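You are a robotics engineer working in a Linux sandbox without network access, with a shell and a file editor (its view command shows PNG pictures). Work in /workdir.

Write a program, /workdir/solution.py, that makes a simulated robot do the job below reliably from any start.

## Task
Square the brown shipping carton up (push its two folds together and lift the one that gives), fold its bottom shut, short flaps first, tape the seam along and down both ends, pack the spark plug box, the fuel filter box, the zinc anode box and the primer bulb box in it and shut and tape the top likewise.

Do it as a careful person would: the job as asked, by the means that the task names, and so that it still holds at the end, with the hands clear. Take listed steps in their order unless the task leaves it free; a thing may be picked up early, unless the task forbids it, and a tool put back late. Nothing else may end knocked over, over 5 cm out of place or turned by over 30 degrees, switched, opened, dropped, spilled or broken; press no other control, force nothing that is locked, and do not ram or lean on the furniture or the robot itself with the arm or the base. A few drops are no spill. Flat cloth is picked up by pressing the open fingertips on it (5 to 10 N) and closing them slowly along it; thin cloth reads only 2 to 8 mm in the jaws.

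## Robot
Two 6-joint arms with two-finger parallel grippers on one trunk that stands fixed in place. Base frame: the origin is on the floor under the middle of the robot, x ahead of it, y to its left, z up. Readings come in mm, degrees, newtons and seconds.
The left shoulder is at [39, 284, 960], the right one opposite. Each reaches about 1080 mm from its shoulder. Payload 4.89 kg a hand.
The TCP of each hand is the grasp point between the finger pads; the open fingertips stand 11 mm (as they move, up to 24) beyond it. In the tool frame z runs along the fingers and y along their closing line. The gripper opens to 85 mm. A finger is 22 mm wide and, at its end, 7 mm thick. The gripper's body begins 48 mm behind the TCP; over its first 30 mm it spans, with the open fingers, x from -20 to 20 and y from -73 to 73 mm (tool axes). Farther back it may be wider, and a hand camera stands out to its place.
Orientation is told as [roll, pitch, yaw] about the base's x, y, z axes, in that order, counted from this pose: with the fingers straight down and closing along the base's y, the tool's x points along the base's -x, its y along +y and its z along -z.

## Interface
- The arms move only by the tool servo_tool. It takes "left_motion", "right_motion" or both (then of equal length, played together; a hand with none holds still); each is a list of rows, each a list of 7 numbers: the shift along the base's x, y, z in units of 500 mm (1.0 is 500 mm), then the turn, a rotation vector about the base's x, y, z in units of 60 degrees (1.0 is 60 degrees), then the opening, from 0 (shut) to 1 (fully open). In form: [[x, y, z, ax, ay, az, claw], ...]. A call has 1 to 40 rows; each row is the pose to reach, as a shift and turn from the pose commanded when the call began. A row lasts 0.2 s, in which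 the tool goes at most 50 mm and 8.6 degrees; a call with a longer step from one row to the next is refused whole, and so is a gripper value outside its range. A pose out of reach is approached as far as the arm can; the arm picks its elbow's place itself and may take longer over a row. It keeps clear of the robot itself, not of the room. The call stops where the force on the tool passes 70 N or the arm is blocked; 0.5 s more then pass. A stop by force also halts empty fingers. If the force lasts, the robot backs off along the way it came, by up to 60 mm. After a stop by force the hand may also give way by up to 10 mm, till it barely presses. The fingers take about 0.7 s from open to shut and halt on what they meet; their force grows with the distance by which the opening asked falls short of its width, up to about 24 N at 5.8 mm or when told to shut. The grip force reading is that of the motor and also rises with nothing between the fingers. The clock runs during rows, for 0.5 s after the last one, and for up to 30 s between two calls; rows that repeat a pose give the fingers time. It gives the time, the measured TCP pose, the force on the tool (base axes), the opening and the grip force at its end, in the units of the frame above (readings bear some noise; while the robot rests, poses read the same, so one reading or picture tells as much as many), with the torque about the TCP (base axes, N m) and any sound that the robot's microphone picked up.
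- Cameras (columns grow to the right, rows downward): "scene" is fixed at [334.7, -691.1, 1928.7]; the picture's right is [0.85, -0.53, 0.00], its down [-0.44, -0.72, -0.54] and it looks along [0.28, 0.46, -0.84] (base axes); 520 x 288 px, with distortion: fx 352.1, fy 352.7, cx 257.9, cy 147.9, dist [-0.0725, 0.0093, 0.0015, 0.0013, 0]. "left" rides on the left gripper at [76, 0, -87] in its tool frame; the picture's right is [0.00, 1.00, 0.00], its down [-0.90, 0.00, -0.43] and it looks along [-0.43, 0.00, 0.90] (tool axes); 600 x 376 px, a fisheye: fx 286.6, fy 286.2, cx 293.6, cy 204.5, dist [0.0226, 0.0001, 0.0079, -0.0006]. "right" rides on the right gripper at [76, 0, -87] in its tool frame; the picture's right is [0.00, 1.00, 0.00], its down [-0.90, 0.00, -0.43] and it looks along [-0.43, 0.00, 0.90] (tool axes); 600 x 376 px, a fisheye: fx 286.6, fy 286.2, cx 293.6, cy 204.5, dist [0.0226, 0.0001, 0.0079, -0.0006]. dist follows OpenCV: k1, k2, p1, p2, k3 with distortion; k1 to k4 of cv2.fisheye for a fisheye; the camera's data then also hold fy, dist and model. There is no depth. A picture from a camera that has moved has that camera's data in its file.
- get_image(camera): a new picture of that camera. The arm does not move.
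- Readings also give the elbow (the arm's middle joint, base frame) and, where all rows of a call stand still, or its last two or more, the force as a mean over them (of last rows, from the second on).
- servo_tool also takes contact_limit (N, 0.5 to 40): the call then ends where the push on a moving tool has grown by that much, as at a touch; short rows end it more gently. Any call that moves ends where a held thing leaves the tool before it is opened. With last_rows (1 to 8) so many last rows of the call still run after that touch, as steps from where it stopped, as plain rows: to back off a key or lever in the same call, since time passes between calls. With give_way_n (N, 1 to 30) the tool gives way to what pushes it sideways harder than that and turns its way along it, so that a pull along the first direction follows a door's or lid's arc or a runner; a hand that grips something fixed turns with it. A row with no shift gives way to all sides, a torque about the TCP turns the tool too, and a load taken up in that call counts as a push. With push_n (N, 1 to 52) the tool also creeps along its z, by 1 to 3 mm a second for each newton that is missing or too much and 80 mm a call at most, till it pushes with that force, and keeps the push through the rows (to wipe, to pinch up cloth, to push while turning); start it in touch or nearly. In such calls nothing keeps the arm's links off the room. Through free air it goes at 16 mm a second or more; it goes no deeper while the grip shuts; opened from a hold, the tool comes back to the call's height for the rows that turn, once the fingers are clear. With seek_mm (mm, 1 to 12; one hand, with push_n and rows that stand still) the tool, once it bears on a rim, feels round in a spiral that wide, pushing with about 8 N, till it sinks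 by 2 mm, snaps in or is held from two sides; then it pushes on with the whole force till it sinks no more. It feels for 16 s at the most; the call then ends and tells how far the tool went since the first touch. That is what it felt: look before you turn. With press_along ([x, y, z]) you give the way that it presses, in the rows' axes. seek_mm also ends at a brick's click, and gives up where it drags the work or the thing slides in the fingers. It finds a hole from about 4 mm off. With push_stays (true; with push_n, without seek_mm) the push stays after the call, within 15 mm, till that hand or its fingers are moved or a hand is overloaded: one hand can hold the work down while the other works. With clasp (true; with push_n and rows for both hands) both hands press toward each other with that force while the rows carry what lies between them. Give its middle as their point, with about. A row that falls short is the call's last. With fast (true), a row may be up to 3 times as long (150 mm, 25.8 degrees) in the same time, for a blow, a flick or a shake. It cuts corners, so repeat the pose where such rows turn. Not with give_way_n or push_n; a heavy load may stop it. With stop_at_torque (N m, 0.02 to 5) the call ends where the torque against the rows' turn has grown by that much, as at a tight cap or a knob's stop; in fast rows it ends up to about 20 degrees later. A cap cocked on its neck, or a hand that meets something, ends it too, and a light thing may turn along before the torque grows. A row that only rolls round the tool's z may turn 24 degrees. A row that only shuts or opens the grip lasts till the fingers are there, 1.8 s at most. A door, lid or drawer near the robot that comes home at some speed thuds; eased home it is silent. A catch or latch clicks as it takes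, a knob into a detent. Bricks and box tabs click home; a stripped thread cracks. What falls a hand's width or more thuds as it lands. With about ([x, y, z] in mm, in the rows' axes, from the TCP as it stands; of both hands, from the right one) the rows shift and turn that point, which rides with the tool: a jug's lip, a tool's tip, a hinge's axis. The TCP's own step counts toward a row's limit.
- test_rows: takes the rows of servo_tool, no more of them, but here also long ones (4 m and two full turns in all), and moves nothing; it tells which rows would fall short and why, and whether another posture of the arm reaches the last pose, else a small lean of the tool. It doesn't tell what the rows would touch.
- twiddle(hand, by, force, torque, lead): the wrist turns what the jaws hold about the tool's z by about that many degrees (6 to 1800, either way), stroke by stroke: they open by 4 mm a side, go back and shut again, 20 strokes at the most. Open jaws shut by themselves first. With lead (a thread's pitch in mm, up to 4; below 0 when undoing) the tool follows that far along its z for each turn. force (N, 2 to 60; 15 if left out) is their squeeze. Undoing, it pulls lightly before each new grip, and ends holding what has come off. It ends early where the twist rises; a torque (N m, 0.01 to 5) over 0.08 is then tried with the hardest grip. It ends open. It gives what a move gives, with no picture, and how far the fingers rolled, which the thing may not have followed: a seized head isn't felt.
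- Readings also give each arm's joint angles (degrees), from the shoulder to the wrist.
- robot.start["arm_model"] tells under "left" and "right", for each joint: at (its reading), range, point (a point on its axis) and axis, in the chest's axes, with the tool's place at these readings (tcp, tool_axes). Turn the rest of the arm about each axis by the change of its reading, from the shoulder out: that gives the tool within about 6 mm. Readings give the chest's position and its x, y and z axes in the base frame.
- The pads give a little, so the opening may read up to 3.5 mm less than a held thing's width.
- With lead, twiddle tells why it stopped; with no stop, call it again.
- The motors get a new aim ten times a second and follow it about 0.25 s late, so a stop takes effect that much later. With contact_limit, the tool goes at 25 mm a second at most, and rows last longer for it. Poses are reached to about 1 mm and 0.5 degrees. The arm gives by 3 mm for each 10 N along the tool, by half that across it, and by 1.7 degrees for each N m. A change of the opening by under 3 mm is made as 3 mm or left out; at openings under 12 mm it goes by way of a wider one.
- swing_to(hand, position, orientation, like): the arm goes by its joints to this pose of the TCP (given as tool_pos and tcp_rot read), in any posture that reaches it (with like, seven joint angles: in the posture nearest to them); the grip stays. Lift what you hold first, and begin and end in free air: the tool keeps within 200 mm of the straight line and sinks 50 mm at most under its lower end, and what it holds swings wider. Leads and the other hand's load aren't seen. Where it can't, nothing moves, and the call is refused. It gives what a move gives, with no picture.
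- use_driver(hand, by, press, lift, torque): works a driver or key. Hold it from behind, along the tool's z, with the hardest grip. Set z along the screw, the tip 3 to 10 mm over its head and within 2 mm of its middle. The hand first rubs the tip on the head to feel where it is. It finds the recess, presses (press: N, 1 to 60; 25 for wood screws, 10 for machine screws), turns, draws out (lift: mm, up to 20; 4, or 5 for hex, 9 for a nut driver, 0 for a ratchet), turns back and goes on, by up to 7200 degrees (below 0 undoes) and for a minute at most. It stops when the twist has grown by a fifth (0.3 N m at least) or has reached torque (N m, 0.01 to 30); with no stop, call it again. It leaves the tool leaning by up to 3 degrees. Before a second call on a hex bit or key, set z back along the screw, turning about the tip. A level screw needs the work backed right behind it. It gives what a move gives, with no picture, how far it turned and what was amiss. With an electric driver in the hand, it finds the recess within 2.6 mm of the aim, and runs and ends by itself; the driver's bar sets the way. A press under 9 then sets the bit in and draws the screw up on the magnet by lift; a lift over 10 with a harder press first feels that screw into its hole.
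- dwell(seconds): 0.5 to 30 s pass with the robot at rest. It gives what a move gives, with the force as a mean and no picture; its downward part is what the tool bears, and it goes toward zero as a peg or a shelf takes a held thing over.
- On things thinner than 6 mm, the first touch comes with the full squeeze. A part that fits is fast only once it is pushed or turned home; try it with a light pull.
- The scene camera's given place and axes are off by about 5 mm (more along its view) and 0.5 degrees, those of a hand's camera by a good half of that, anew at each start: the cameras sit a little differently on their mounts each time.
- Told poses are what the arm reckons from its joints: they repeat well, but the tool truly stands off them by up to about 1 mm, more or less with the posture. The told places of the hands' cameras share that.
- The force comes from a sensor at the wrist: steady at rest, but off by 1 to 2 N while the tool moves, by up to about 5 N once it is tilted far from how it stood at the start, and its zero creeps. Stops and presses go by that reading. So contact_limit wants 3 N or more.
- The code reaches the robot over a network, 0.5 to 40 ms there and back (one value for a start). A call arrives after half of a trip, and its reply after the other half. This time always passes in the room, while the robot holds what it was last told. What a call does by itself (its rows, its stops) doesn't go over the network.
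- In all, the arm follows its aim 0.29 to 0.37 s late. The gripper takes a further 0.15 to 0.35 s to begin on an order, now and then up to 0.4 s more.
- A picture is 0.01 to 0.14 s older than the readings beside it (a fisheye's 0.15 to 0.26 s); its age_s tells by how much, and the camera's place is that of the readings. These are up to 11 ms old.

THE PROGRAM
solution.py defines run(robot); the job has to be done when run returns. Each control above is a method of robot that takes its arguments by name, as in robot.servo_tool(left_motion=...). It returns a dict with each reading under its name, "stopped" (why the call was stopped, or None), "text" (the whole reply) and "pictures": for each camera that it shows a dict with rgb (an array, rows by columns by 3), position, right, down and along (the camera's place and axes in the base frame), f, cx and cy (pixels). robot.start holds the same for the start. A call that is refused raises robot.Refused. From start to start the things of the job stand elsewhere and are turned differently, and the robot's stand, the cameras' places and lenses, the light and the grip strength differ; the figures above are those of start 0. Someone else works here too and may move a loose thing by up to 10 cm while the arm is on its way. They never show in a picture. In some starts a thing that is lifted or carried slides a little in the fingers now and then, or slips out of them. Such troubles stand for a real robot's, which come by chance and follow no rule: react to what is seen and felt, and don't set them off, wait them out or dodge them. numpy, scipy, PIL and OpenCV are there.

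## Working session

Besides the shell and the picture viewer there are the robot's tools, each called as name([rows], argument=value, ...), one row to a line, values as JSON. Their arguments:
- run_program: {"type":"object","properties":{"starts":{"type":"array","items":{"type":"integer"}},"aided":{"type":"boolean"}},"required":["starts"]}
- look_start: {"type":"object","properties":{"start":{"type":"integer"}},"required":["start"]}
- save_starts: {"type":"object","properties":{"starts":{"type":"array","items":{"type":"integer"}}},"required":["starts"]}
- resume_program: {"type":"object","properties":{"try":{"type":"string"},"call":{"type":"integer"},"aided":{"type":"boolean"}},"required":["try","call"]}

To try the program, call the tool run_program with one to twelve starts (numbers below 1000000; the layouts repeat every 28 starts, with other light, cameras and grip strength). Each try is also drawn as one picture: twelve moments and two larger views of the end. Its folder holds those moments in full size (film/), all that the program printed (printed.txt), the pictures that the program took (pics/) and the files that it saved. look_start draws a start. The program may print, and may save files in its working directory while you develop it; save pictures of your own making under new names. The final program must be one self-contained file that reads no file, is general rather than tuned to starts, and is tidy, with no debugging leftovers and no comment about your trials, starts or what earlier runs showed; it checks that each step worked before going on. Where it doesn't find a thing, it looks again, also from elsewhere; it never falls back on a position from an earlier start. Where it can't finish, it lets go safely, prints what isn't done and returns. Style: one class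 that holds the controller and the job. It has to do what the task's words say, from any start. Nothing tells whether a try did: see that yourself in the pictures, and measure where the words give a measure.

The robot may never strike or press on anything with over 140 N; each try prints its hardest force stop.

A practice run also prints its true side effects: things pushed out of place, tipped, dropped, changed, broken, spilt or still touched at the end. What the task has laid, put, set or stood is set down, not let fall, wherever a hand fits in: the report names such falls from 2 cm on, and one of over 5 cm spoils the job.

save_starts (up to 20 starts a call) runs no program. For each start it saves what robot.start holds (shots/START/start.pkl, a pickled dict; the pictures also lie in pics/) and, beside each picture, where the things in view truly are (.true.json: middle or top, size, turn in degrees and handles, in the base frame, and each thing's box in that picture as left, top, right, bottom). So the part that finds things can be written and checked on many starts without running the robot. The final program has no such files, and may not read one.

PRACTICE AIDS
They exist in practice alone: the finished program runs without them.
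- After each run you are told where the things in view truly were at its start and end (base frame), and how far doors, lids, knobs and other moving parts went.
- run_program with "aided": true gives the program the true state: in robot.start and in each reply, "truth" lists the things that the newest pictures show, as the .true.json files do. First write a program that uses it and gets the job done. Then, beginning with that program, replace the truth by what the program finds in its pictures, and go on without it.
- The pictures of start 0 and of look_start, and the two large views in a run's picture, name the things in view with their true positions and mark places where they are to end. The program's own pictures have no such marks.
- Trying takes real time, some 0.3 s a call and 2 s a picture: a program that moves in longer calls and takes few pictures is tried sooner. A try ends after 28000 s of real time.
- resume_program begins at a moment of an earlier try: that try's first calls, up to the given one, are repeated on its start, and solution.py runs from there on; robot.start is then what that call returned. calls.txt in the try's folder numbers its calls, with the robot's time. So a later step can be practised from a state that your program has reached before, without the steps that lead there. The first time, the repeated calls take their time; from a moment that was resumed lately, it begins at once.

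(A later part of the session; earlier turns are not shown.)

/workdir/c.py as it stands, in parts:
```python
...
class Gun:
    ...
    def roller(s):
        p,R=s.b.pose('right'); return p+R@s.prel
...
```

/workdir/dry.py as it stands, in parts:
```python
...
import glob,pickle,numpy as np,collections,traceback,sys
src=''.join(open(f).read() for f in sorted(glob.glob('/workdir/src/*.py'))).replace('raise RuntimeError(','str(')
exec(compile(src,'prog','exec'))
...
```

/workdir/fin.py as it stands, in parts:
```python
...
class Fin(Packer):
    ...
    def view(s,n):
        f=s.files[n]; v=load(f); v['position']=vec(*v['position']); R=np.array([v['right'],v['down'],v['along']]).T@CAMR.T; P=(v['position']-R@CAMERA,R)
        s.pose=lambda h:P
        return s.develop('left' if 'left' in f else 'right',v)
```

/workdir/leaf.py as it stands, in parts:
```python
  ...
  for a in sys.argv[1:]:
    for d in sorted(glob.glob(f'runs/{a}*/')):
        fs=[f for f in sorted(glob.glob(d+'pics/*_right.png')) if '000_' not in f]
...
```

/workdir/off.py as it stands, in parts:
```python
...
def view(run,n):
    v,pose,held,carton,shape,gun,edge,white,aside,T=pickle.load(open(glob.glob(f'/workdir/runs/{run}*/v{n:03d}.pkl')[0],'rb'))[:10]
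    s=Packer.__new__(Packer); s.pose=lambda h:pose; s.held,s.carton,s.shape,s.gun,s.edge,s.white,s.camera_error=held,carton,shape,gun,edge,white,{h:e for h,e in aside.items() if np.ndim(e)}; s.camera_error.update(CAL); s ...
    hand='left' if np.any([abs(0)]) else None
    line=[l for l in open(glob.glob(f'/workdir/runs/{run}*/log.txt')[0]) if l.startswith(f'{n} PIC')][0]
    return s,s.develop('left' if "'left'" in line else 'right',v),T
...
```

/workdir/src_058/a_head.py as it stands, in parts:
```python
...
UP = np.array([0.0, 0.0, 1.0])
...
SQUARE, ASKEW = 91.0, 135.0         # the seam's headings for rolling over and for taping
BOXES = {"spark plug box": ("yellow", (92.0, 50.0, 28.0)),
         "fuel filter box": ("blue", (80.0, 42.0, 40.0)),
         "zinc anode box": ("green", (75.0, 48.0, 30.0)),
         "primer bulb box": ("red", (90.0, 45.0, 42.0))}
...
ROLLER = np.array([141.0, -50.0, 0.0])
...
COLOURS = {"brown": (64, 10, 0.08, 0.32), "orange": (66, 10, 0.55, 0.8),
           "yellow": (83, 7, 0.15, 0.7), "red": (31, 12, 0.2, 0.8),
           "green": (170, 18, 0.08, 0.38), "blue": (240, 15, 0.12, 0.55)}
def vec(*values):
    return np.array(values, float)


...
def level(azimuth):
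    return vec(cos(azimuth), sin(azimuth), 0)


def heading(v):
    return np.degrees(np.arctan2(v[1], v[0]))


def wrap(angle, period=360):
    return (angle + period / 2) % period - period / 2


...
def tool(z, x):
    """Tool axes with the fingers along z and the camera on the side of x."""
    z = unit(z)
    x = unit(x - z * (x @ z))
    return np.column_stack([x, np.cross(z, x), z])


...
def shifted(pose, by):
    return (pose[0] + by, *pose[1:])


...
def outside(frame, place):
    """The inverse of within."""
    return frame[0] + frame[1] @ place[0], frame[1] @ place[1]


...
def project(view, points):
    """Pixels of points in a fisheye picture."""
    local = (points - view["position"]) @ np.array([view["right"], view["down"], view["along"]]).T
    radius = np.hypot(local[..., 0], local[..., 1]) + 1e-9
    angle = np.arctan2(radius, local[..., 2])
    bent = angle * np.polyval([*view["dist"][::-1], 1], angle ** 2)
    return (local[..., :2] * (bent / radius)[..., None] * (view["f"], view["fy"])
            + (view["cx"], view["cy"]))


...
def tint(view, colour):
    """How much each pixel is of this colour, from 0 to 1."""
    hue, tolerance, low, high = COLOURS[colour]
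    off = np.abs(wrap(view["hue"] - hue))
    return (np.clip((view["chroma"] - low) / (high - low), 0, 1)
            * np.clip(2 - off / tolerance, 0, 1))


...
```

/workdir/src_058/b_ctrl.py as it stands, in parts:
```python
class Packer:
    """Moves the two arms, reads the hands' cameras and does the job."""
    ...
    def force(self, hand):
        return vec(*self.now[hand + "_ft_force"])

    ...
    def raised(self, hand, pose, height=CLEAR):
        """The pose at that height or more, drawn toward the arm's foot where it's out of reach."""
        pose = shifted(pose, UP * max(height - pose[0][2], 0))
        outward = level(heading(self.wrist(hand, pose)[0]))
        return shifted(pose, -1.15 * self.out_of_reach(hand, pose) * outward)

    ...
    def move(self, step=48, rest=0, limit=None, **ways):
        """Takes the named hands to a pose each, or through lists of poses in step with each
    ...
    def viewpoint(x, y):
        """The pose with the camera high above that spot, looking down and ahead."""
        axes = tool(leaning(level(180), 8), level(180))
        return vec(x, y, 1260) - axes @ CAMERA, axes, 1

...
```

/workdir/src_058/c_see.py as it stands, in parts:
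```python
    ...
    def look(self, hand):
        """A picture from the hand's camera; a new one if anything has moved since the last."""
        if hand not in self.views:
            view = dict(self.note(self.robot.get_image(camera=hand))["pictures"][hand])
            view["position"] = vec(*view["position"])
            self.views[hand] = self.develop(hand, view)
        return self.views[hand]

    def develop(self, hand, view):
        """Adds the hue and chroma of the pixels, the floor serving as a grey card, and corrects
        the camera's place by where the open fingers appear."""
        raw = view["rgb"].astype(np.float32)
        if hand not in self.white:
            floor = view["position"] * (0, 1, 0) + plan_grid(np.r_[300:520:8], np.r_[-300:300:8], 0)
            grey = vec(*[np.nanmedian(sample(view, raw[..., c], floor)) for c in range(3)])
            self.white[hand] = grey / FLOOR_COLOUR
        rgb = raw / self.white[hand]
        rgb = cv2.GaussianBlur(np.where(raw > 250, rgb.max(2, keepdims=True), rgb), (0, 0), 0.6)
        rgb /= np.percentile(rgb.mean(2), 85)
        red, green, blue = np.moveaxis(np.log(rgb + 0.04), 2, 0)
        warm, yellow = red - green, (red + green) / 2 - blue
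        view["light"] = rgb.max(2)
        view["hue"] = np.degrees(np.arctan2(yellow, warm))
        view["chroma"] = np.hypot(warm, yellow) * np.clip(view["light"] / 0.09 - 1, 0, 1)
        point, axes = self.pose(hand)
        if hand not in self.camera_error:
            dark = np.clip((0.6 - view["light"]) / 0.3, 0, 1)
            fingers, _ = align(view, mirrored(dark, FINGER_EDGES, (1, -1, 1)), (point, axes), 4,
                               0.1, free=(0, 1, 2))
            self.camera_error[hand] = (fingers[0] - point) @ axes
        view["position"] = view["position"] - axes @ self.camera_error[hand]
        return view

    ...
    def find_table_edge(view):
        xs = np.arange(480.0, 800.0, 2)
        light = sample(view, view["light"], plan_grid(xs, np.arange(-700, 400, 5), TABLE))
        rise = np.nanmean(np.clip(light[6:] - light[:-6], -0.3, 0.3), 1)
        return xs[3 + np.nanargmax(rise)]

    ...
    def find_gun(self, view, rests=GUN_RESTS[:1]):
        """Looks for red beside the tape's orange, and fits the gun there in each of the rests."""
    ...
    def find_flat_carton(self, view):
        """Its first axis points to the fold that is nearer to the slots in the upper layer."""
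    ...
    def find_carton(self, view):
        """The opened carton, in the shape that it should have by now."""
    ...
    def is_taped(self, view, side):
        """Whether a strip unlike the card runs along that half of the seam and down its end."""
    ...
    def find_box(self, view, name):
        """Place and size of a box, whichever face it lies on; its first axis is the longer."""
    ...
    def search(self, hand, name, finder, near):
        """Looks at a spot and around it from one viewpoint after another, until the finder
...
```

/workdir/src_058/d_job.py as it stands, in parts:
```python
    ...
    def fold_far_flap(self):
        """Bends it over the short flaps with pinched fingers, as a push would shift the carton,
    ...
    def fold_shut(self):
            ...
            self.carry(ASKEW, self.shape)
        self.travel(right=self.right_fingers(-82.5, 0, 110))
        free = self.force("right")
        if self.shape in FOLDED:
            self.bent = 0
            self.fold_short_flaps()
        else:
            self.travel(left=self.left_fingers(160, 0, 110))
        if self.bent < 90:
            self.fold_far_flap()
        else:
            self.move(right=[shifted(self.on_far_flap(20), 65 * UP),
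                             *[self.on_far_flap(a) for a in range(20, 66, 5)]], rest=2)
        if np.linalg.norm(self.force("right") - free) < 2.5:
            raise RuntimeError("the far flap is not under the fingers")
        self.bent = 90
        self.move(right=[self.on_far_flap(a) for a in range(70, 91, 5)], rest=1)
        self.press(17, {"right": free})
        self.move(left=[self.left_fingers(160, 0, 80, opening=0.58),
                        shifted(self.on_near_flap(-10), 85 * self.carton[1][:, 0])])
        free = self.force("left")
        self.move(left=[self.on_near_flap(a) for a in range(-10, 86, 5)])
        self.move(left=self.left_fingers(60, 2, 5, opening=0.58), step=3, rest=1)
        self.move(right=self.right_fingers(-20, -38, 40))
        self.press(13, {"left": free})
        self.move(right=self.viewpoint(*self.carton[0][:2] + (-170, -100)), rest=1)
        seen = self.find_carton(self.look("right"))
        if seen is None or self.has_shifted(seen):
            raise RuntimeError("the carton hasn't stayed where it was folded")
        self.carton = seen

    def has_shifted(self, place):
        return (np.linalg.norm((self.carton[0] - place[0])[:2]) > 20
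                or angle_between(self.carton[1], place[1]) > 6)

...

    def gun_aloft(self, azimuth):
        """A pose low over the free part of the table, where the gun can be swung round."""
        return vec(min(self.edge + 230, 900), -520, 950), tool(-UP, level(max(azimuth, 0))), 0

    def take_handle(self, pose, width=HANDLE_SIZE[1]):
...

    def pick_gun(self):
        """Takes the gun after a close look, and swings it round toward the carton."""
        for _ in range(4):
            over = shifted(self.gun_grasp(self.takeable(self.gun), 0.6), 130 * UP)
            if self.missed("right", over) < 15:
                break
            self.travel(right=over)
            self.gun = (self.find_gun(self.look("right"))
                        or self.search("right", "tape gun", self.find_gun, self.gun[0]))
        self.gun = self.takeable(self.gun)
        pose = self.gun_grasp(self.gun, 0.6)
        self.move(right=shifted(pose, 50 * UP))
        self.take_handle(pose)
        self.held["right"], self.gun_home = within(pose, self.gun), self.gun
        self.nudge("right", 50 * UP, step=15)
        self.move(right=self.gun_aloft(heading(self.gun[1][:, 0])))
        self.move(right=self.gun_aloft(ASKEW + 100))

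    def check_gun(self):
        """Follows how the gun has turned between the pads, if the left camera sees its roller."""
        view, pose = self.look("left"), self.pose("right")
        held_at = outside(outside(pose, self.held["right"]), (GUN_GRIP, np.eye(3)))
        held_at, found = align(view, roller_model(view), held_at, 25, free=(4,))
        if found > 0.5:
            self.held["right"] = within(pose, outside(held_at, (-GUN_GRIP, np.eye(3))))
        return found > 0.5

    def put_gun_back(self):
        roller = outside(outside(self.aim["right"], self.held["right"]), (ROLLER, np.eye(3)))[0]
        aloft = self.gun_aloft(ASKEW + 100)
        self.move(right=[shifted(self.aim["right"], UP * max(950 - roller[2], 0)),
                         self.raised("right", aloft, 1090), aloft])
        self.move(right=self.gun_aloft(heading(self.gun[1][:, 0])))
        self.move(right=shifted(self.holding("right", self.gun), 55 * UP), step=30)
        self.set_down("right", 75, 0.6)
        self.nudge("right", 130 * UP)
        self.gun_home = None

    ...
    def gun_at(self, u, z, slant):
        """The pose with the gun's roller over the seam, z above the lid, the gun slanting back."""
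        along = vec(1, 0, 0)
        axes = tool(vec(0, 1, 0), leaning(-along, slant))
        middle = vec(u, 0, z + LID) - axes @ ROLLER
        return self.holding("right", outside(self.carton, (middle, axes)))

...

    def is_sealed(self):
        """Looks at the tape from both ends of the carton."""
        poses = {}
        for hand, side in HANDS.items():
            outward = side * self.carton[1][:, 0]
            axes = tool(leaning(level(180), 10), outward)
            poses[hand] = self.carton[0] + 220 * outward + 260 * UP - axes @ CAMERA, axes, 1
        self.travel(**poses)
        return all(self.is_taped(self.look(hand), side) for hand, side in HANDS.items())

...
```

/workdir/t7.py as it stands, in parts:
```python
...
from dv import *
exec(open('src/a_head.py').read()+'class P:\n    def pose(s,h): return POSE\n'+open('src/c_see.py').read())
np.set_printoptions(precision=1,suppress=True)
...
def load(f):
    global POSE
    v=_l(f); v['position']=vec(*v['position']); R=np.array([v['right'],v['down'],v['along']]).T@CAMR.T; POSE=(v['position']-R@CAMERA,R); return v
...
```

```bash
cd /workdir && python3 - <<'E'
import re
def sub(f,a,b):
    s=open(f).read(); assert s.count(a)==1,(f,a,s.count(a)); open(f,'w').write(s.replace(a,b))
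A,C,D='src/a_head.py','src/c_see.py','src/d_job.py'
sub(D,'''        if self.bent < 90:
            self.fold_far_flap()
        else:''','''        if self.bent < 90:
            self.fold_far_flap()
            if np.linalg.norm(self.force("right") - free) < 2.5:
                raise RuntimeError("the far flap is not under the fingers")
        else:''')
sub(D,'''        if np.linalg.norm(self.force("right") - free) < 2.5:
            raise RuntimeError("the far flap is not under the fingers")
        self.bent = 90''','''        self.bent = 90''')
sub(D,'''        self.move(right=self.viewpoint(*self.carton[0][:2] + (-170, -100)), rest=1)
        seen = self.find_carton(self.look("right"))
        if seen is None or self.has_shifted(seen):''','''        seen = self.search("right", "carton", self.find_carton, self.carton[0] - (0, 100, 0))
        if self.has_shifted(seen):''')
sub(D,'''    def gun_aloft(self, azimuth):
        """A pose low over the free part of the table, where the gun can be swung round."""
        return vec(min(self.edge + 230, 900), -520, 950), tool(-UP, level(max(azimuth, 0))), 0
''','''    def gun_swing(self):
        """Poses that swing the gun from the way it lies round toward the carton. It turns about
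        its middle, low over the front of the table and short of what stands at the back."""
        pivot = vec(min(self.edge + 180, 850), -520, 950)
        azimuths = np.linspace(max(heading(self.gun[1][:, 0]), 0), ASKEW + 100, 8)
        return [(pivot - 60 * level(a), tool(-UP, level(a)), 0) for a in azimuths]
''')
sub(D,'''        self.move(right=self.gun_aloft(heading(self.gun[1][:, 0])))
        self.move(right=self.gun_aloft(ASKEW + 100))
''','''        self.move(right=self.gun_swing())
''')
sub(D,'''        aloft = self.gun_aloft(ASKEW + 100)
        self.move(right=[shifted(self.aim["right"], UP * max(950 - roller[2], 0)),
                         self.raised("right", aloft, 1090), aloft])
        self.move(right=self.gun_aloft(heading(self.gun[1][:, 0])))
''','''        swing = self.gun_swing()[::-1]
        self.move(right=[shifted(self.aim["right"], UP * max(950 - roller[2], 0)),
                         self.raised("right", swing[0], 1090), swing[0]])
        self.move(right=swing[1:])
''')
E
python3 -W ignore t33.py 2 18 19 5 25 9; python3 t13.py 576,-600 726,-563 626,-457 | cut -c1-130; grep -n "gun_aloft" *.py src/*.py | grep -v '^solution\|^final' | head
cat > t34.py <<'E'
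"""exposure stress test on dev views: t34.py GAIN RUN..."""
from off import *
import sys,os,collections
G=float(sys.argv[1]); rng=np.random.default_rng(0); cnt=collections.Counter()
def prep(d,n,hand,g,st):
    v,pose,held,carton,shape,gun,edge,white,err,T=pickle.load(open(d+f'v{n:03d}.pkl','rb'))[:10]
    s=Packer.__new__(Packer); s.pose=lambda h:pose; s.held,s.carton,s.shape,s.gun,s.edge=dict(held),carton,shape,gun,edge; s.white,s.camera_error=st; s.bias=np.zeros(3)
    v['rgb']=np.clip(v['rgb']*g+rng.normal(0,1 if g!=1 else 0,v['rgb'].shape),0,255).astype(np.uint8); v=s.develop(hand,v); s.look=lambda h:v
    return s,v
def act(s,v,who,nxt):
    if 'check_gun' in who: return (outside(s.held['right'],(ROLLER,np.eye(3))) if Packer.check_gun(s) else None) and outside(s.held['right'],(ROLLER,np.eye(3)))
    if 'is_sealed' in who: return s.carton if s.is_taped(v,np.sign((v['position']-s.carton[0])@s.carton[1][:,0])) else None
    if 'go>survey' in who: return (vec(s.find_table_edge(v),0,0),np.eye(3))
    if 'pick_gun' in who or 'survey>search' in who: return s.find_gun(v)
    if nxt.startswith('   flat'): return s.find_flat_carton(v)
    if nxt.startswith('   carton'): return s.find_carton(v)
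    for b in BOXES:
        if b in nxt: r=s.find_box(v,b); return r and r[0]
    return 0
for a in sys.argv[2:]:
  for d in sorted(glob.glob(f'runs/{a}*/')):
    L=open(d+'log.txt').read().split('\n'); st=[({},{}),({},{})]; gain={}
    for i,l in enumerate(L):
        if ' PIC ' not in l: continue
        n=int(l.split()[0]); hand='left' if "'left'" in l else 'right'; who=re.sub(r':\d+','',l.split()[-1])
        s,v=prep(d,n,hand,1,st[0]); r0=act(s,v,who,L[i+1]); gain.setdefault(hand,G/s.white[hand][1])
        s,v=prep(d,n,hand,gain[hand],st[1]); r=act(s,v,who,L[i+1]); cnt[who]+=1
        if r0 is None or r is None:
            if r is None: print(d[5:-1],n,who,L[i+1][:22],'was',r0 is not None,'LOST',flush=True)
        elif r0:
            e=np.linalg.norm(r[0]-r0[0]); an=abs(wrap(heading(r[1][:,0])-heading(r0[1][:,0]),180))
            if e>3.5 or an>3: print(d[5:-1],n,who,L[i+1][:22],'off %.1f %.1f'%(e,an),flush=True)
print(sum(cnt.values()))
E
(python3 -W ignore t34.py 190 058_start2 > a.txt & python3 -W ignore t34.py 190 058_start3 058_start4 051_start5 051_start1 > b.txt; wait); cat a.txt b.txt | wc -l; cat a.txt b.txt | awk '{print $3,$4,$NF=="LOST"?"LOST":"off"}' | sort | uniq -c
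```

```text
2 x 725.0 68 rgun tape:1250 | 76 rcam carry:951 | 76 rgun pick_gun:1102 | 76 rgun put_gun_:1118 | 84 rgun set_down:782
18 x 762.0 
19 x 725.0 72 rgun pick_gun:1101 | 73 rgun set_down:782 | 86 rcam carry:951 | 87 rgun tape:1256 | 89 rgun put_gun_:1119
5 x 725.0 
25 x 725.0 75 rgun pick_gun:1101 | 76 rgun set_down:782
9 x 805.0 
576,-600 {91.0: array([ 725., -141.,  740.]), 135.0: array([ 725., -115.,  740.])}
   4 turn the  clr 218 w3 el locat:899        L 203 carry:938   R 84 carry:951    roll 169 r locat:899   sing 43 r carry:938   
     fold_shut clr 34 fin w3 fold_:1004       L 203 fold_:1024  R 89 fold_:1024   roll 57 l fold_:1016   sing 62 l fold_:1016  
     pick_gun  clr 188 w3 fin pick_:1093      L 257 pick_:1093  R 126 pick_:1102  roll 146 r pick_:1102  sing 55 r pick_:1093  
     tape      clr 58 w2 fin tape:1277        L 162 hold_:1204  R 110 tape:1252   roll 124 l tape:1277   sing 42 r tape:1250   
     put_gun_b clr 189 w3 fin put_g:1116      L 175 put_g:1116  R 94 put_g:1116   roll 148 r put_g:1118  sing 52 l put_g:1116  
     is_sealed clr 144 w3 w2 is_se:1286       L 146 is_se:1286  R 97 is_se:1286   roll 142 r is_se:1286  sing 52 l is_se:1286  
   6 turn the  clr 145 w3 w2 locat:899        L 161 locat:899   R 88 carry:939    roll 169 r carry:938   sing 43 r carry:946   
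   9 pack the  clr 227 cam fin stack:812      L 40 stack:812    R 143 pack:793    roll 120 l stack:819   sing 88 l pack:793    
  10 pack the  clr 185 w3 fin stack:813       L 14 stack:813    R 143 locat:899   roll 117 l locat:899   sing 88 l locat:899   
     fold_shut clr 34 fin w3 fold_:1004       L 203 fold_:1024  R 89 fold_:1024   roll 57 l fold_:1016   sing 62 l fold_:1016  
     pick_gun  clr 225 w3 fin pick_:1093      L 268 pick_:1093  R 126 pick_:1102  roll 146 r pick_:1102  sing 55 r pick_:1093  
     tape      clr 58 w2 fin tape:1277        L 180 hold_:1204  R 136 tape:1252   roll 124 l tape:1277   sing 42 r tape:1250   
     put_gun_b clr 205 w3 fin put_g:1116      L 187 put_g:1116  R 94 put_g:1116   roll 148 r put_g:1118  sing 52 l put_g:1116  
     is_sealed clr 144 w3 w2 is_se:1286       L 151 is_se:1286  R 93 is_se:1286   roll 142 r is_se:1286  sing 52 l is_se:1286  
     fold_shut clr 40 w3 w2 fold_:1044        L 175 locat:899   R 78 fold_:1036   roll 129 r locat:899   sing 77 l fold_:1030  
  15 clear the clr 160 w3 fin <lamb:1331      L 203 <lamb:1331  R 165 <lamb:1331  roll 17 l <lamb:1331   sing 79 l <lamb:1331  
726,-563 {91.0: array([805., -38., 740.]), 135.0: array([ 805., -115.,  740.])}
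   4 turn the  clr 212 w3 el locat:899        L 203 carry:938   R 5 carry:951     roll 168 r locat:899   sing 43 r carry:946   
     fold_shut clr 34 fin w3 fold_:1004       L 183 fold_:1044  R 20 fold_:1024   roll 59 l fold_:1015   sing 66 l fold_:1004  
     pick_gun  clr 188 w3 fin pick_:1093      L 192 pick_:1093  R 36 pick_:1102   roll 152 r take_:1076  sing 59 r pick_:1093  
     tape      clr 51 el w3 round:1241        L 90 hold_:1204   R 35 tape:1252    roll 126 l tape:1277   sing 42 r tape:1250   
     put_gun_b clr 189 w3 fin put_g:1116      L 102 put_g:1116  R 12 put_g:1116   roll 152 r set_d:785   sing 52 l put_g:1116  
     is_sealed clr 143 w3 w2 is_se:1286       L 75 is_se:1286   R 25 is_se:1286   roll 152 r is_se:1286  sing 52 l is_se:1286  
   6 turn the  clr 144 w3 w2 locat:899        L 104 locat:899   R 8 carry:939     roll 168 r carry:938   sing 43 r carry:946   
   9 pack the  clr 344 cam fin stack:812      L 31 stack:812    R 47 pack:793     roll 111 l stack:819   sing 87 r pack:793    
  10 pack the  clr 311 w3 fin stack:813       L 14 stack:813    R 47 locat:899    roll 107 l locat:899   sing 87 r locat:899   
     fold_shut clr 34 fin w3 fold_:1004       L 199 fold_:1044  R 20 fold_:1024   roll 59 l fold_:1015   sing 66 l fold_:1004  
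     pick_gun  clr 225 w3 fin pick_:1093      L 202 pick_:1093  R 36 pick_:1102   roll 152 r take_:1076  sing 59 r pick_:1093  
     tape      clr 55 w2 fin tape:1277        L 106 hold_:1204  R 58 tape:1252    roll 126 l tape:1277   sing 42 r tape:1250   
     put_gun_b clr 205 w3 fin put_g:1116      L 113 put_g:1116  R 12 put_g:1116   roll 152 r set_d:785   sing 52 l put_g:1116  
     is_sealed clr 143 w3 w2 is_se:1286       L 80 is_se:1286   R 21 is_se:1286   roll 152 r is_se:1286  sing 52 l is_se:1286  
     fold_shut clr 38 w3 w2 fold_:1044        L 120 locat:899   R 8 fold_:1036    roll 130 r locat:899   sing 75 l fold_:1030  
  15 clear the clr 160 w3 fin <lamb:1331      L 178 <lamb:1331  R 107 <lamb:1331  roll 19 l <lamb:1331   sing 77 l <lamb:1331  
626,-457 {91.0: array([ 725., -141.,  740.]), 135.0: array([ 725., -115.,  740.])}
   4 turn the  clr 218 w3 el locat:899        L 203 carry:938   R 84 carry:951    roll 169 r locat:899   sing 43 r carry:938   
     fold_shut clr 34 fin w3 fold_:1004       L 203 fold_:1024  R 89 fold_:1024   roll 57 l fold_:1016   sing 62 l fold_:1016  
     pick_gun  clr 188 w3 fin pick_:1093      L 257 pick_:1093  R 78 pick_:1102   roll 156 r take_:1076  sing 61 r pick_:1093  
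     tape      clr 58 w2 fin tape:1277        L 162 hold_:1204  R 110 tape:1252   roll 124 l tape:1277   sing 42 r tape:1250   
     put_gun_b clr 189 w3 fin put_g:1116      L 175 put_g:1116  R 50 put_g:1116   roll 156 r set_d:785   sing 52 l put_g:1116  
     is_sealed clr 144 w3 w2 is_se:1286       L 146 is_se:1286  R 97 is_se:1286   roll 156 r is_se:1286  sing 52 l is_se:1286  
   6 turn the  clr 145 w3 w2 locat:899        L 161 locat:899   R 88 carry:939    roll 169 r carry:938   sing 43 r carry:946   
   9 pack the  clr 227 cam fin stack:812      L 40 stack:812    R 143 pack:793    roll 120 l stack:819   sing 88 l pack:793    
  10 pack the  clr 185 w3 fin stack:813       L 14 stack:813    R 143 locat:899   roll 117 l locat:899   sing 88 l locat:899   
     fold_shut clr 34 fin w3 fold_:1004       L 203 fold_:1024  R 89 fold_:1024   roll 57 l fold_:1016   sing 62 l fold_:1016  
     pick_gun  clr 225 w3 fin pick_:1093      L 268 pick_:1093  R 78 pick_:1102   roll 156 r take_:1076  sing 61 r pick_:1093  
     tape      clr 58 w2 fin tape:1277        L 180 hold_:1204  R 136 tape:1252   roll 124 l tape:1277   sing 42 r tape:1250   
     put_gun_b clr 205 w3 fin put_g:1116      L 187 put_g:1116  R 50 put_g:1116   roll 156 r set_d:785   sing 52 l put_g:1116  
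     is_sealed clr 144 w3 w2 is_se:1286       L 151 is_se:1286  R 93 is_se:1286   roll 156 r is_se:1286  sing 52 l is_se:1286  
     fold_shut clr 40 w3 w2 fold_:1044        L 175 locat:899   R 78 fold_:1036   roll 129 r locat:899   sing 77 l fold_:1030  
  15 clear the clr 160 w3 fin <lamb:1331      L 203 <lamb:1331  R 165 <lamb:1331  roll 17 l <lamb:1331   sing 79 l <lamb:1331  
exp_tail.py:14:                s.move(right=s.gun_aloft(20))
95
      2   off
     64 check_gun>check_gun gun LOST
      5 find_boxes>search spark LOST
      4 go>survey 3 off
      1 is_sealed><genexpr> carton LOST
      7 lay_ready>search flat LOST
      1 lay_ready>search flat off
      7 locate_carton>search carton LOST
      1 locate_carton>search carton off
      3 seal>fold_shut carton LOST
```

```bash
cd /workdir && cat a.txt b.txt | grep -v check_gun | cut -c1-90; cat a.txt b.txt | grep check_gun | head -4; cat > t35.py <<'E'
from off import *
import sys
def prep(run,n,G):
    d=f'runs/{run}/'; L=open(d+'log.txt').read().split('\n'); hand=[l for l in L if l.startswith(f'{n} PIC')][0].split("'")[1]
    v,pose,held,carton,shape,gun,edge,white,err,T=pickle.load(open(d+f'v{n:03d}.pkl','rb'))[:10]
    if hand not in white: white=pickle.load(open(sorted(glob.glob(d+'v*.pkl'))[-1],'rb'))[7]
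    g=G/white[hand][1] if G else 1
    s=Packer.__new__(Packer); s.pose=lambda h:pose; s.held,s.carton,s.shape,s.gun,s.edge=dict(held),carton,shape,gun,edge; s.white,s.camera_error={hand:white[hand]*g},err; s.bias=np.zeros(3)
    v['rgb']=np.clip(v['rgb']*g,0,255).astype(np.uint8); return s,s.develop(hand,v)
if __name__=='__main__':
  rows=[]
  for a in sys.argv[1:]:
    run,n,col=a.split(':'); r=[]
    for G in (0,190):
        s,v=prep(run,int(n),G); r+=[v['rgb'][...,::-1],np.dstack([tint(v,col)*255]*3).astype(np.uint8)]
    rows.append(np.hstack([r[0],r[2],r[3]]))
  cv2.imwrite('o.png',np.vstack(rows))
E
```

```text
058_start26 2 go>survey 3 PIC ['right'] survey off 6.0 0.0
058_start26 17 find_boxes>search     spark plug box (ar was True LOST
058_start26 29 find_boxes>search     spark plug box (ar was True LOST
058_start26 41 find_boxes>search     spark plug box (ar was True LOST
058_start26 50 find_boxes>search     spark plug box (ar was True LOST
058_start26 59 find_boxes>search     spark plug box (ar was True LOST
058_start26 73 lay_ready>search    flat None 737,-121, was False LOST
058_start26 75 lay_ready>search    flat (array([ 736.2 off 7.2 0.2
058_start26 91 locate_carton>search    carton (array([ 737 was True LOST
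058_start27 2 go>survey 3 PIC ['right'] survey off 6.0 0.0
058_start27 79 locate_carton>search    carton (array([745. off 9.2 0.9
058_start297 2 go>survey 3 PIC ['right'] survey off 4.0 0.0
058_start297 58 lay_ready>search    flat (array([ 767.7 was True LOST
058_start297 85 locate_carton>search    carton (array([ 747 was True LOST
058_start297 205 locate_carton>search    carton (array([ 726 was True LOST
172
058_start302 36 lay_ready>search    flat (array([ 798.2 was True LOST
058_start302 49 lay_ready>search    flat (array([ 742.6 was True LOST
058_start302 65 locate_carton>search    carton (array([ 743 was True LOST
058_start302 109 seal>fold_shut    carton (array([ 717 was True LOST
058_start302 170 locate_carton>search    carton (array([ 722 was True LOST
058_start302 186 locate_carton>search    carton (array([ 725 was True LOST
058_start302 291 seal>fold_shut    carton (array([ 721 was True LOST
051_start5 54 lay_ready>search    flat None 742,-126, was False LOST
051_start1 2 go>survey 3 PIC ['right'] survey off 4.0 0.0
051_start1 54 lay_ready>search    flat (array([ 811.6 was True LOST
051_start1 65 lay_ready>search    flat (array([ 735.6 was True LOST
051_start1 81 locate_carton>search    carton (array([734. was True LOST
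051_start1 304 seal>fold_shut    carton (array([ 719 was True LOST
051_start1 365 is_sealed><genexpr>    carton (array([ 723 was True LOST
176
058_start22 114 check_gun>check_gun    gun True angle 0.3  was False LOST
058_start22 124 check_gun>check_gun    gun True angle 0.5  was False LOST
058_start22 126 check_gun>check_gun    gun True angle 0.6  was False LOST
058_start22 128 check_gun>check_gun    gun True angle 0.5  was False LOST
```

```bash
cd /workdir && python3 - <<'E'
s=open('t34.py').read()
s=s.replace("""    if 'check_gun' in who: return (outside(s.held['right'],(ROLLER,np.eye(3))) if Packer.check_gun(s) else None) and outside(s.held['right'],(ROLLER,np.eye(3)))""",
"""    if 'check_gun' in who:
        sp=vec(*re.search(r'\\[(.*?)\\]',L[i-1])[1].split())[[0,1,3]] if L[i-1].startswith('   roll') else (-145,15,20)
        P=s.gun_at(*sp)[:2]; s.pose=lambda h:P
        return outside(s.held['right'],(ROLLER,np.eye(3))) if Packer.check_gun(s) else None""")
open('t34.py','w').write(s)
E
python3 -W ignore t35.py 058_start26:17:yellow 058_start302:36:brown 058_start22:114:orange 058_start22:128:orange
```

```text
(no output)
```

View /workdir/o.png

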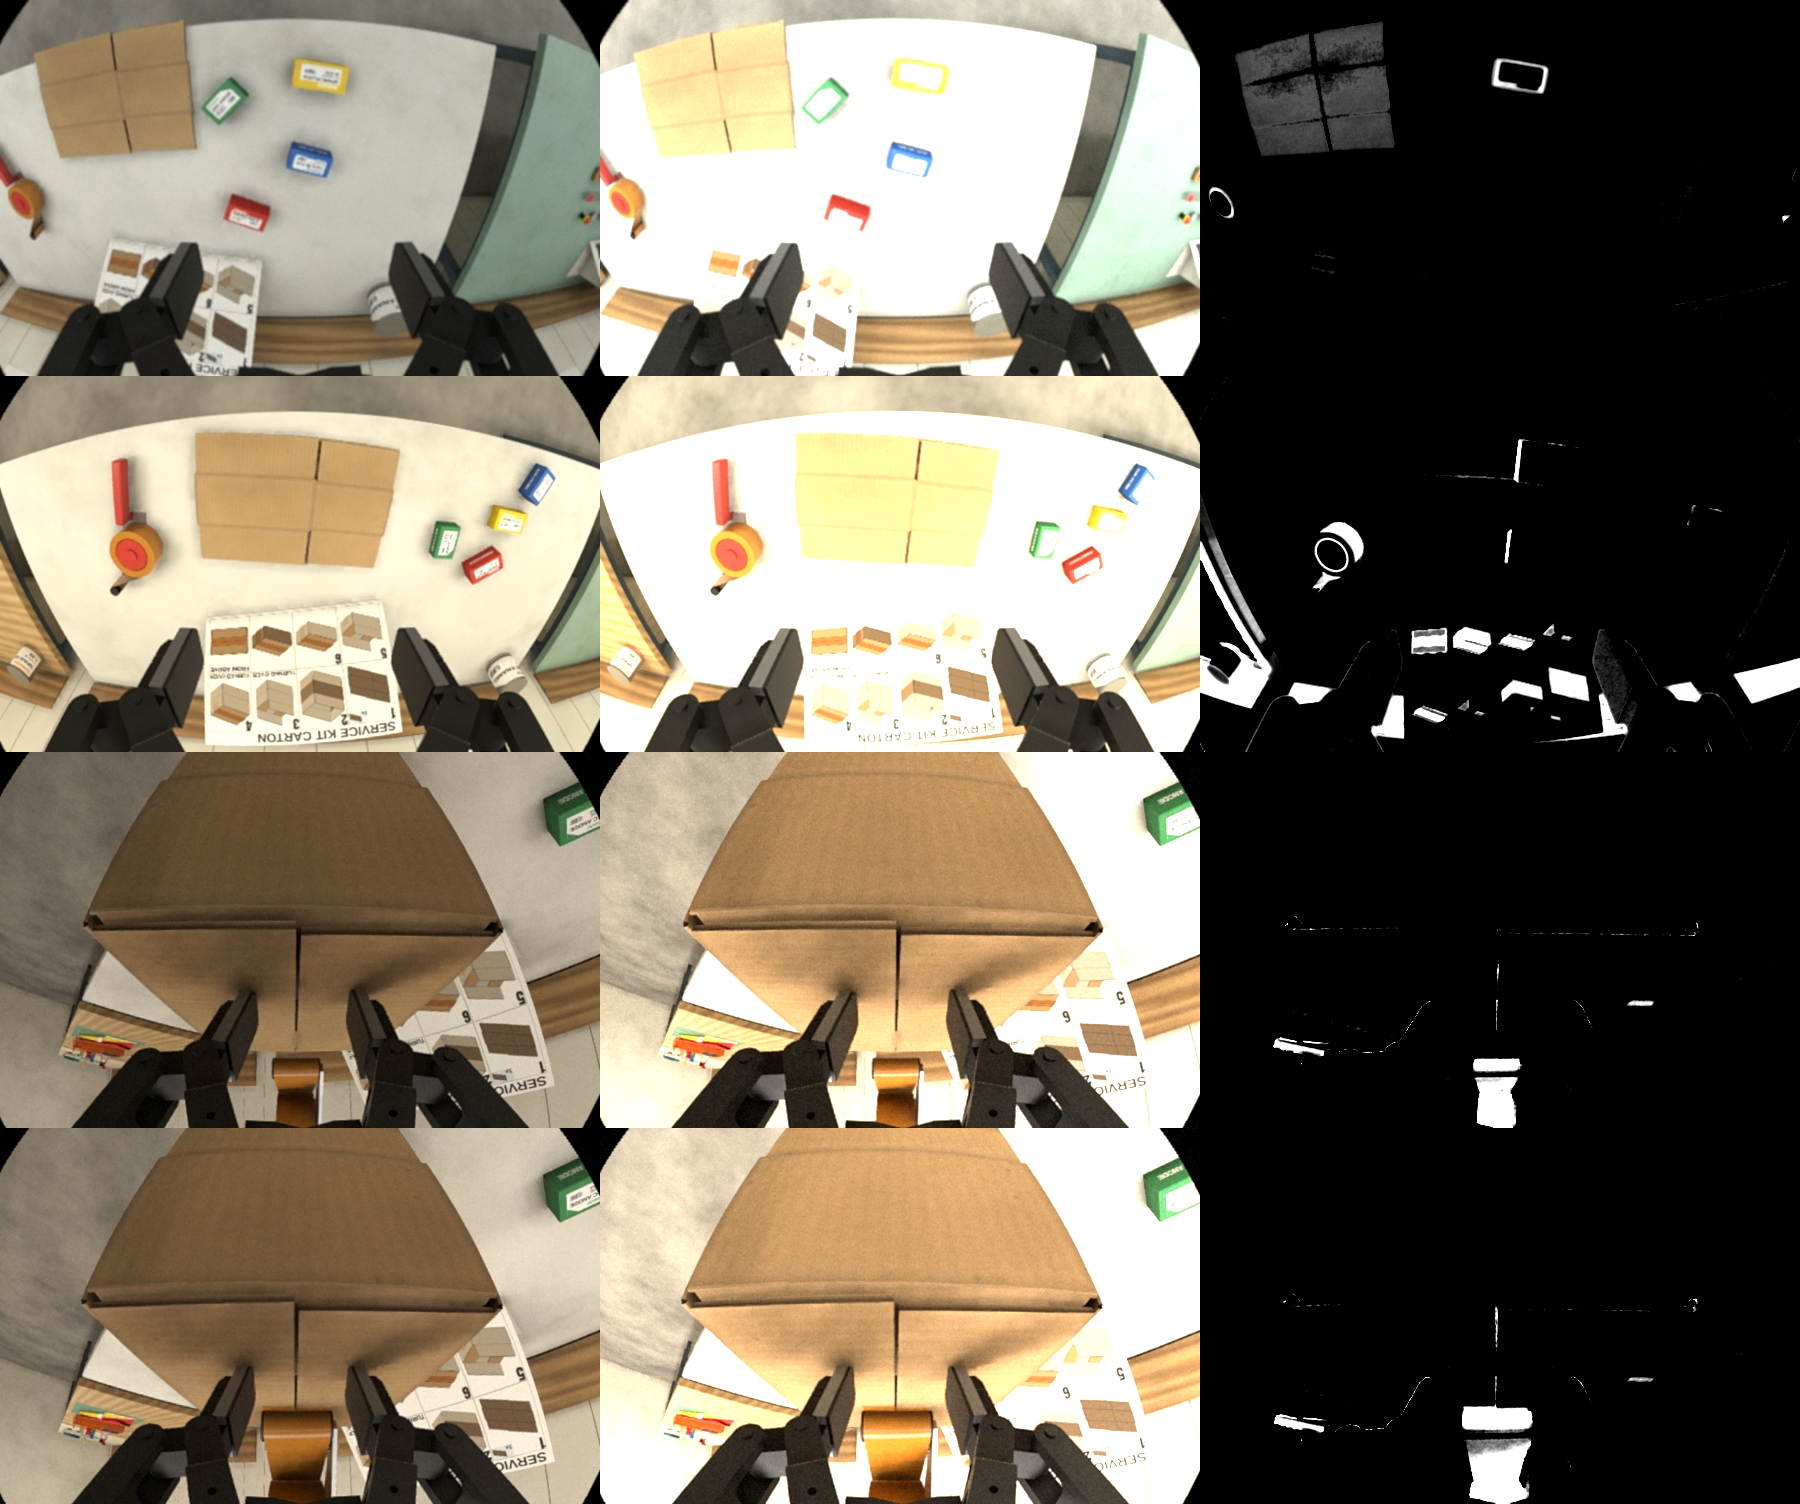

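```bash
cd /workdir && cat > ed.py <<'E'
A,B,C,D=('/workdir/src/'+n+'.py' for n in('a_head','b_ctrl','c_see','d_job'))
def sub(f,a,b):
    s=open(f).read(); assert s.count(a)==1,(f,a,s.count(a)); open(f,'w').write(s.replace(a,b))
E
python3 - <<'E'
from ed import *
sub(C,'''        """Adds the hue and chroma of the pixels, the floor serving as a grey card, and corrects
        the camera's place by where the open fingers appear."""''','''        """Adds the hue and chroma of the pixels, the floor serving as a grey card; pale yellow
        with its red burnt out counts as brown. Corrects the camera's place by where the open
        fingers appear."""''')
sub(C,'''        view["hue"] = np.degrees(np.arctan2(yellow, warm))
        view["chroma"] = np.hypot(warm, yellow) * np.clip(view["light"] / 0.09 - 1, 0, 1)
''','''        view["chroma"] = np.hypot(warm, yellow) * np.clip(view["light"] / 0.09 - 1, 0, 1)
        view["hue"] = np.degrees(np.arctan2(yellow, warm))
        burnt = (raw[..., 0] > 250) & (view["chroma"] < 0.5)
        view["hue"][burnt] = np.minimum(view["hue"][burnt], COLOURS["brown"][0])
''')
E
(python3 -W ignore t34.py 190 058_start2 051_start0 051_start6 > a.txt & python3 -W ignore t34.py 190 058_start3 058_start4 051_start5 051_start1 051_start7 051_start8 > b.txt; wait); cat a.txt b.txt | cut -c1-90
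```

```text
058_start22 15 find_boxes>search     spark plug box (ar off 856.8 84.0
058_start22 25 find_boxes>search     spark plug box (ar off 858.3 46.1
058_start26 2 go>survey 3 PIC ['right'] survey off 6.0 0.0
058_start26 19 clear_table>pick_box     spark plug box (ar off 4.2 1.0
058_start26 29 find_boxes>search     spark plug box (ar off 6.1 0.4
058_start26 41 find_boxes>search     spark plug box (ar off 5.4 0.6
058_start26 50 find_boxes>search     spark plug box (ar off 6.8 2.3
058_start26 73 lay_ready>search    flat None 737,-121, was False LOST
058_start26 75 lay_ready>search    flat (array([ 736.2 off 7.2 0.2
058_start26 158 check_gun>check_gun    gun True angle 0.2  was True LOST
058_start26 224 pack>pick_box     spark plug box (ar off 3.9 0.6
058_start26 230 find_boxes>search     spark plug box (ar off 5.5 4.6
058_start26 339 check_gun>check_gun    gun True angle 4.4  was True LOST
058_start26 350 check_gun>check_gun    gun True angle 4.1  was True LOST
058_start27 2 go>survey 3 PIC ['right'] survey off 6.0 0.0
058_start27 137 check_gun>check_gun    gun True angle 0.5  was True LOST
058_start27 146 check_gun>check_gun    gun True angle 0.3  was True LOST
058_start27 320 check_gun>check_gun    gun True angle 0.3  was True LOST
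058_start27 329 check_gun>check_gun    gun True angle 0.3  was True LOST
058_start297 2 go>survey 3 PIC ['right'] survey off 4.0 0.0
058_start297 37 find_boxes>search     spark plug box (ar off 3.8 2.2
058_start297 149 check_gun>check_gun    gun True angle 0.2  was True LOST
058_start297 323 check_gun>check_gun    gun True angle 1.6  was True LOST
058_start297 332 check_gun>check_gun    gun True angle 1.1  was True LOST
051_start0 27 find_boxes>search     spark plug box (ar off 3.7 2.0
051_start0 51 lay_ready>search    flat (array([ 744.3 was True LOST
051_start0 63 lay_ready>search    flat (array([ 734.5 was True LOST
051_start0 79 locate_carton>search    carton (array([ 735 off 8.4 0.7
051_start0 298 seal>fold_shut    carton (array([ 720 was True LOST
051_start6 163 check_gun>check_gun    gun True angle 0.3  was True LOST
051_start6 174 check_gun>check_gun    gun True angle 0.5  was True LOST
051_start6 344 check_gun>check_gun    gun True angle 0.4  was True LOST
051_start6 351 check_gun>check_gun    gun True angle 0.7  was True LOST
262
058_start302 36 lay_ready>search    flat (array([ 798.2 was True LOST
058_start302 49 lay_ready>search    flat (array([ 742.6 off 4.2 0.5
051_start1 2 go>survey 3 PIC ['right'] survey off 4.0 0.0
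051_start1 65 lay_ready>search    flat (array([ 735.6 was True LOST
051_start1 138 check_gun>check_gun    gun True angle 1.4  was True LOST
051_start1 318 check_gun>check_gun    gun True angle 0.9  was True LOST
051_start1 326 check_gun>check_gun    gun True angle 1.6  was True LOST
051_start7 69 locate_carton>search    carton (array([ 733 off 8.8 0.9
051_start8 63 lay_ready>search    flat (array([ 736.6 was True LOST
051_start8 143 check_gun>check_gun    gun True angle 0.7  was True LOST
260
```

```bash
cd /workdir && python3 -W ignore t35.py 058_start22:15:yellow 058_start302:36:brown 058_start27:137:orange 051_start0:51:brown
```

```text
(no output)
```

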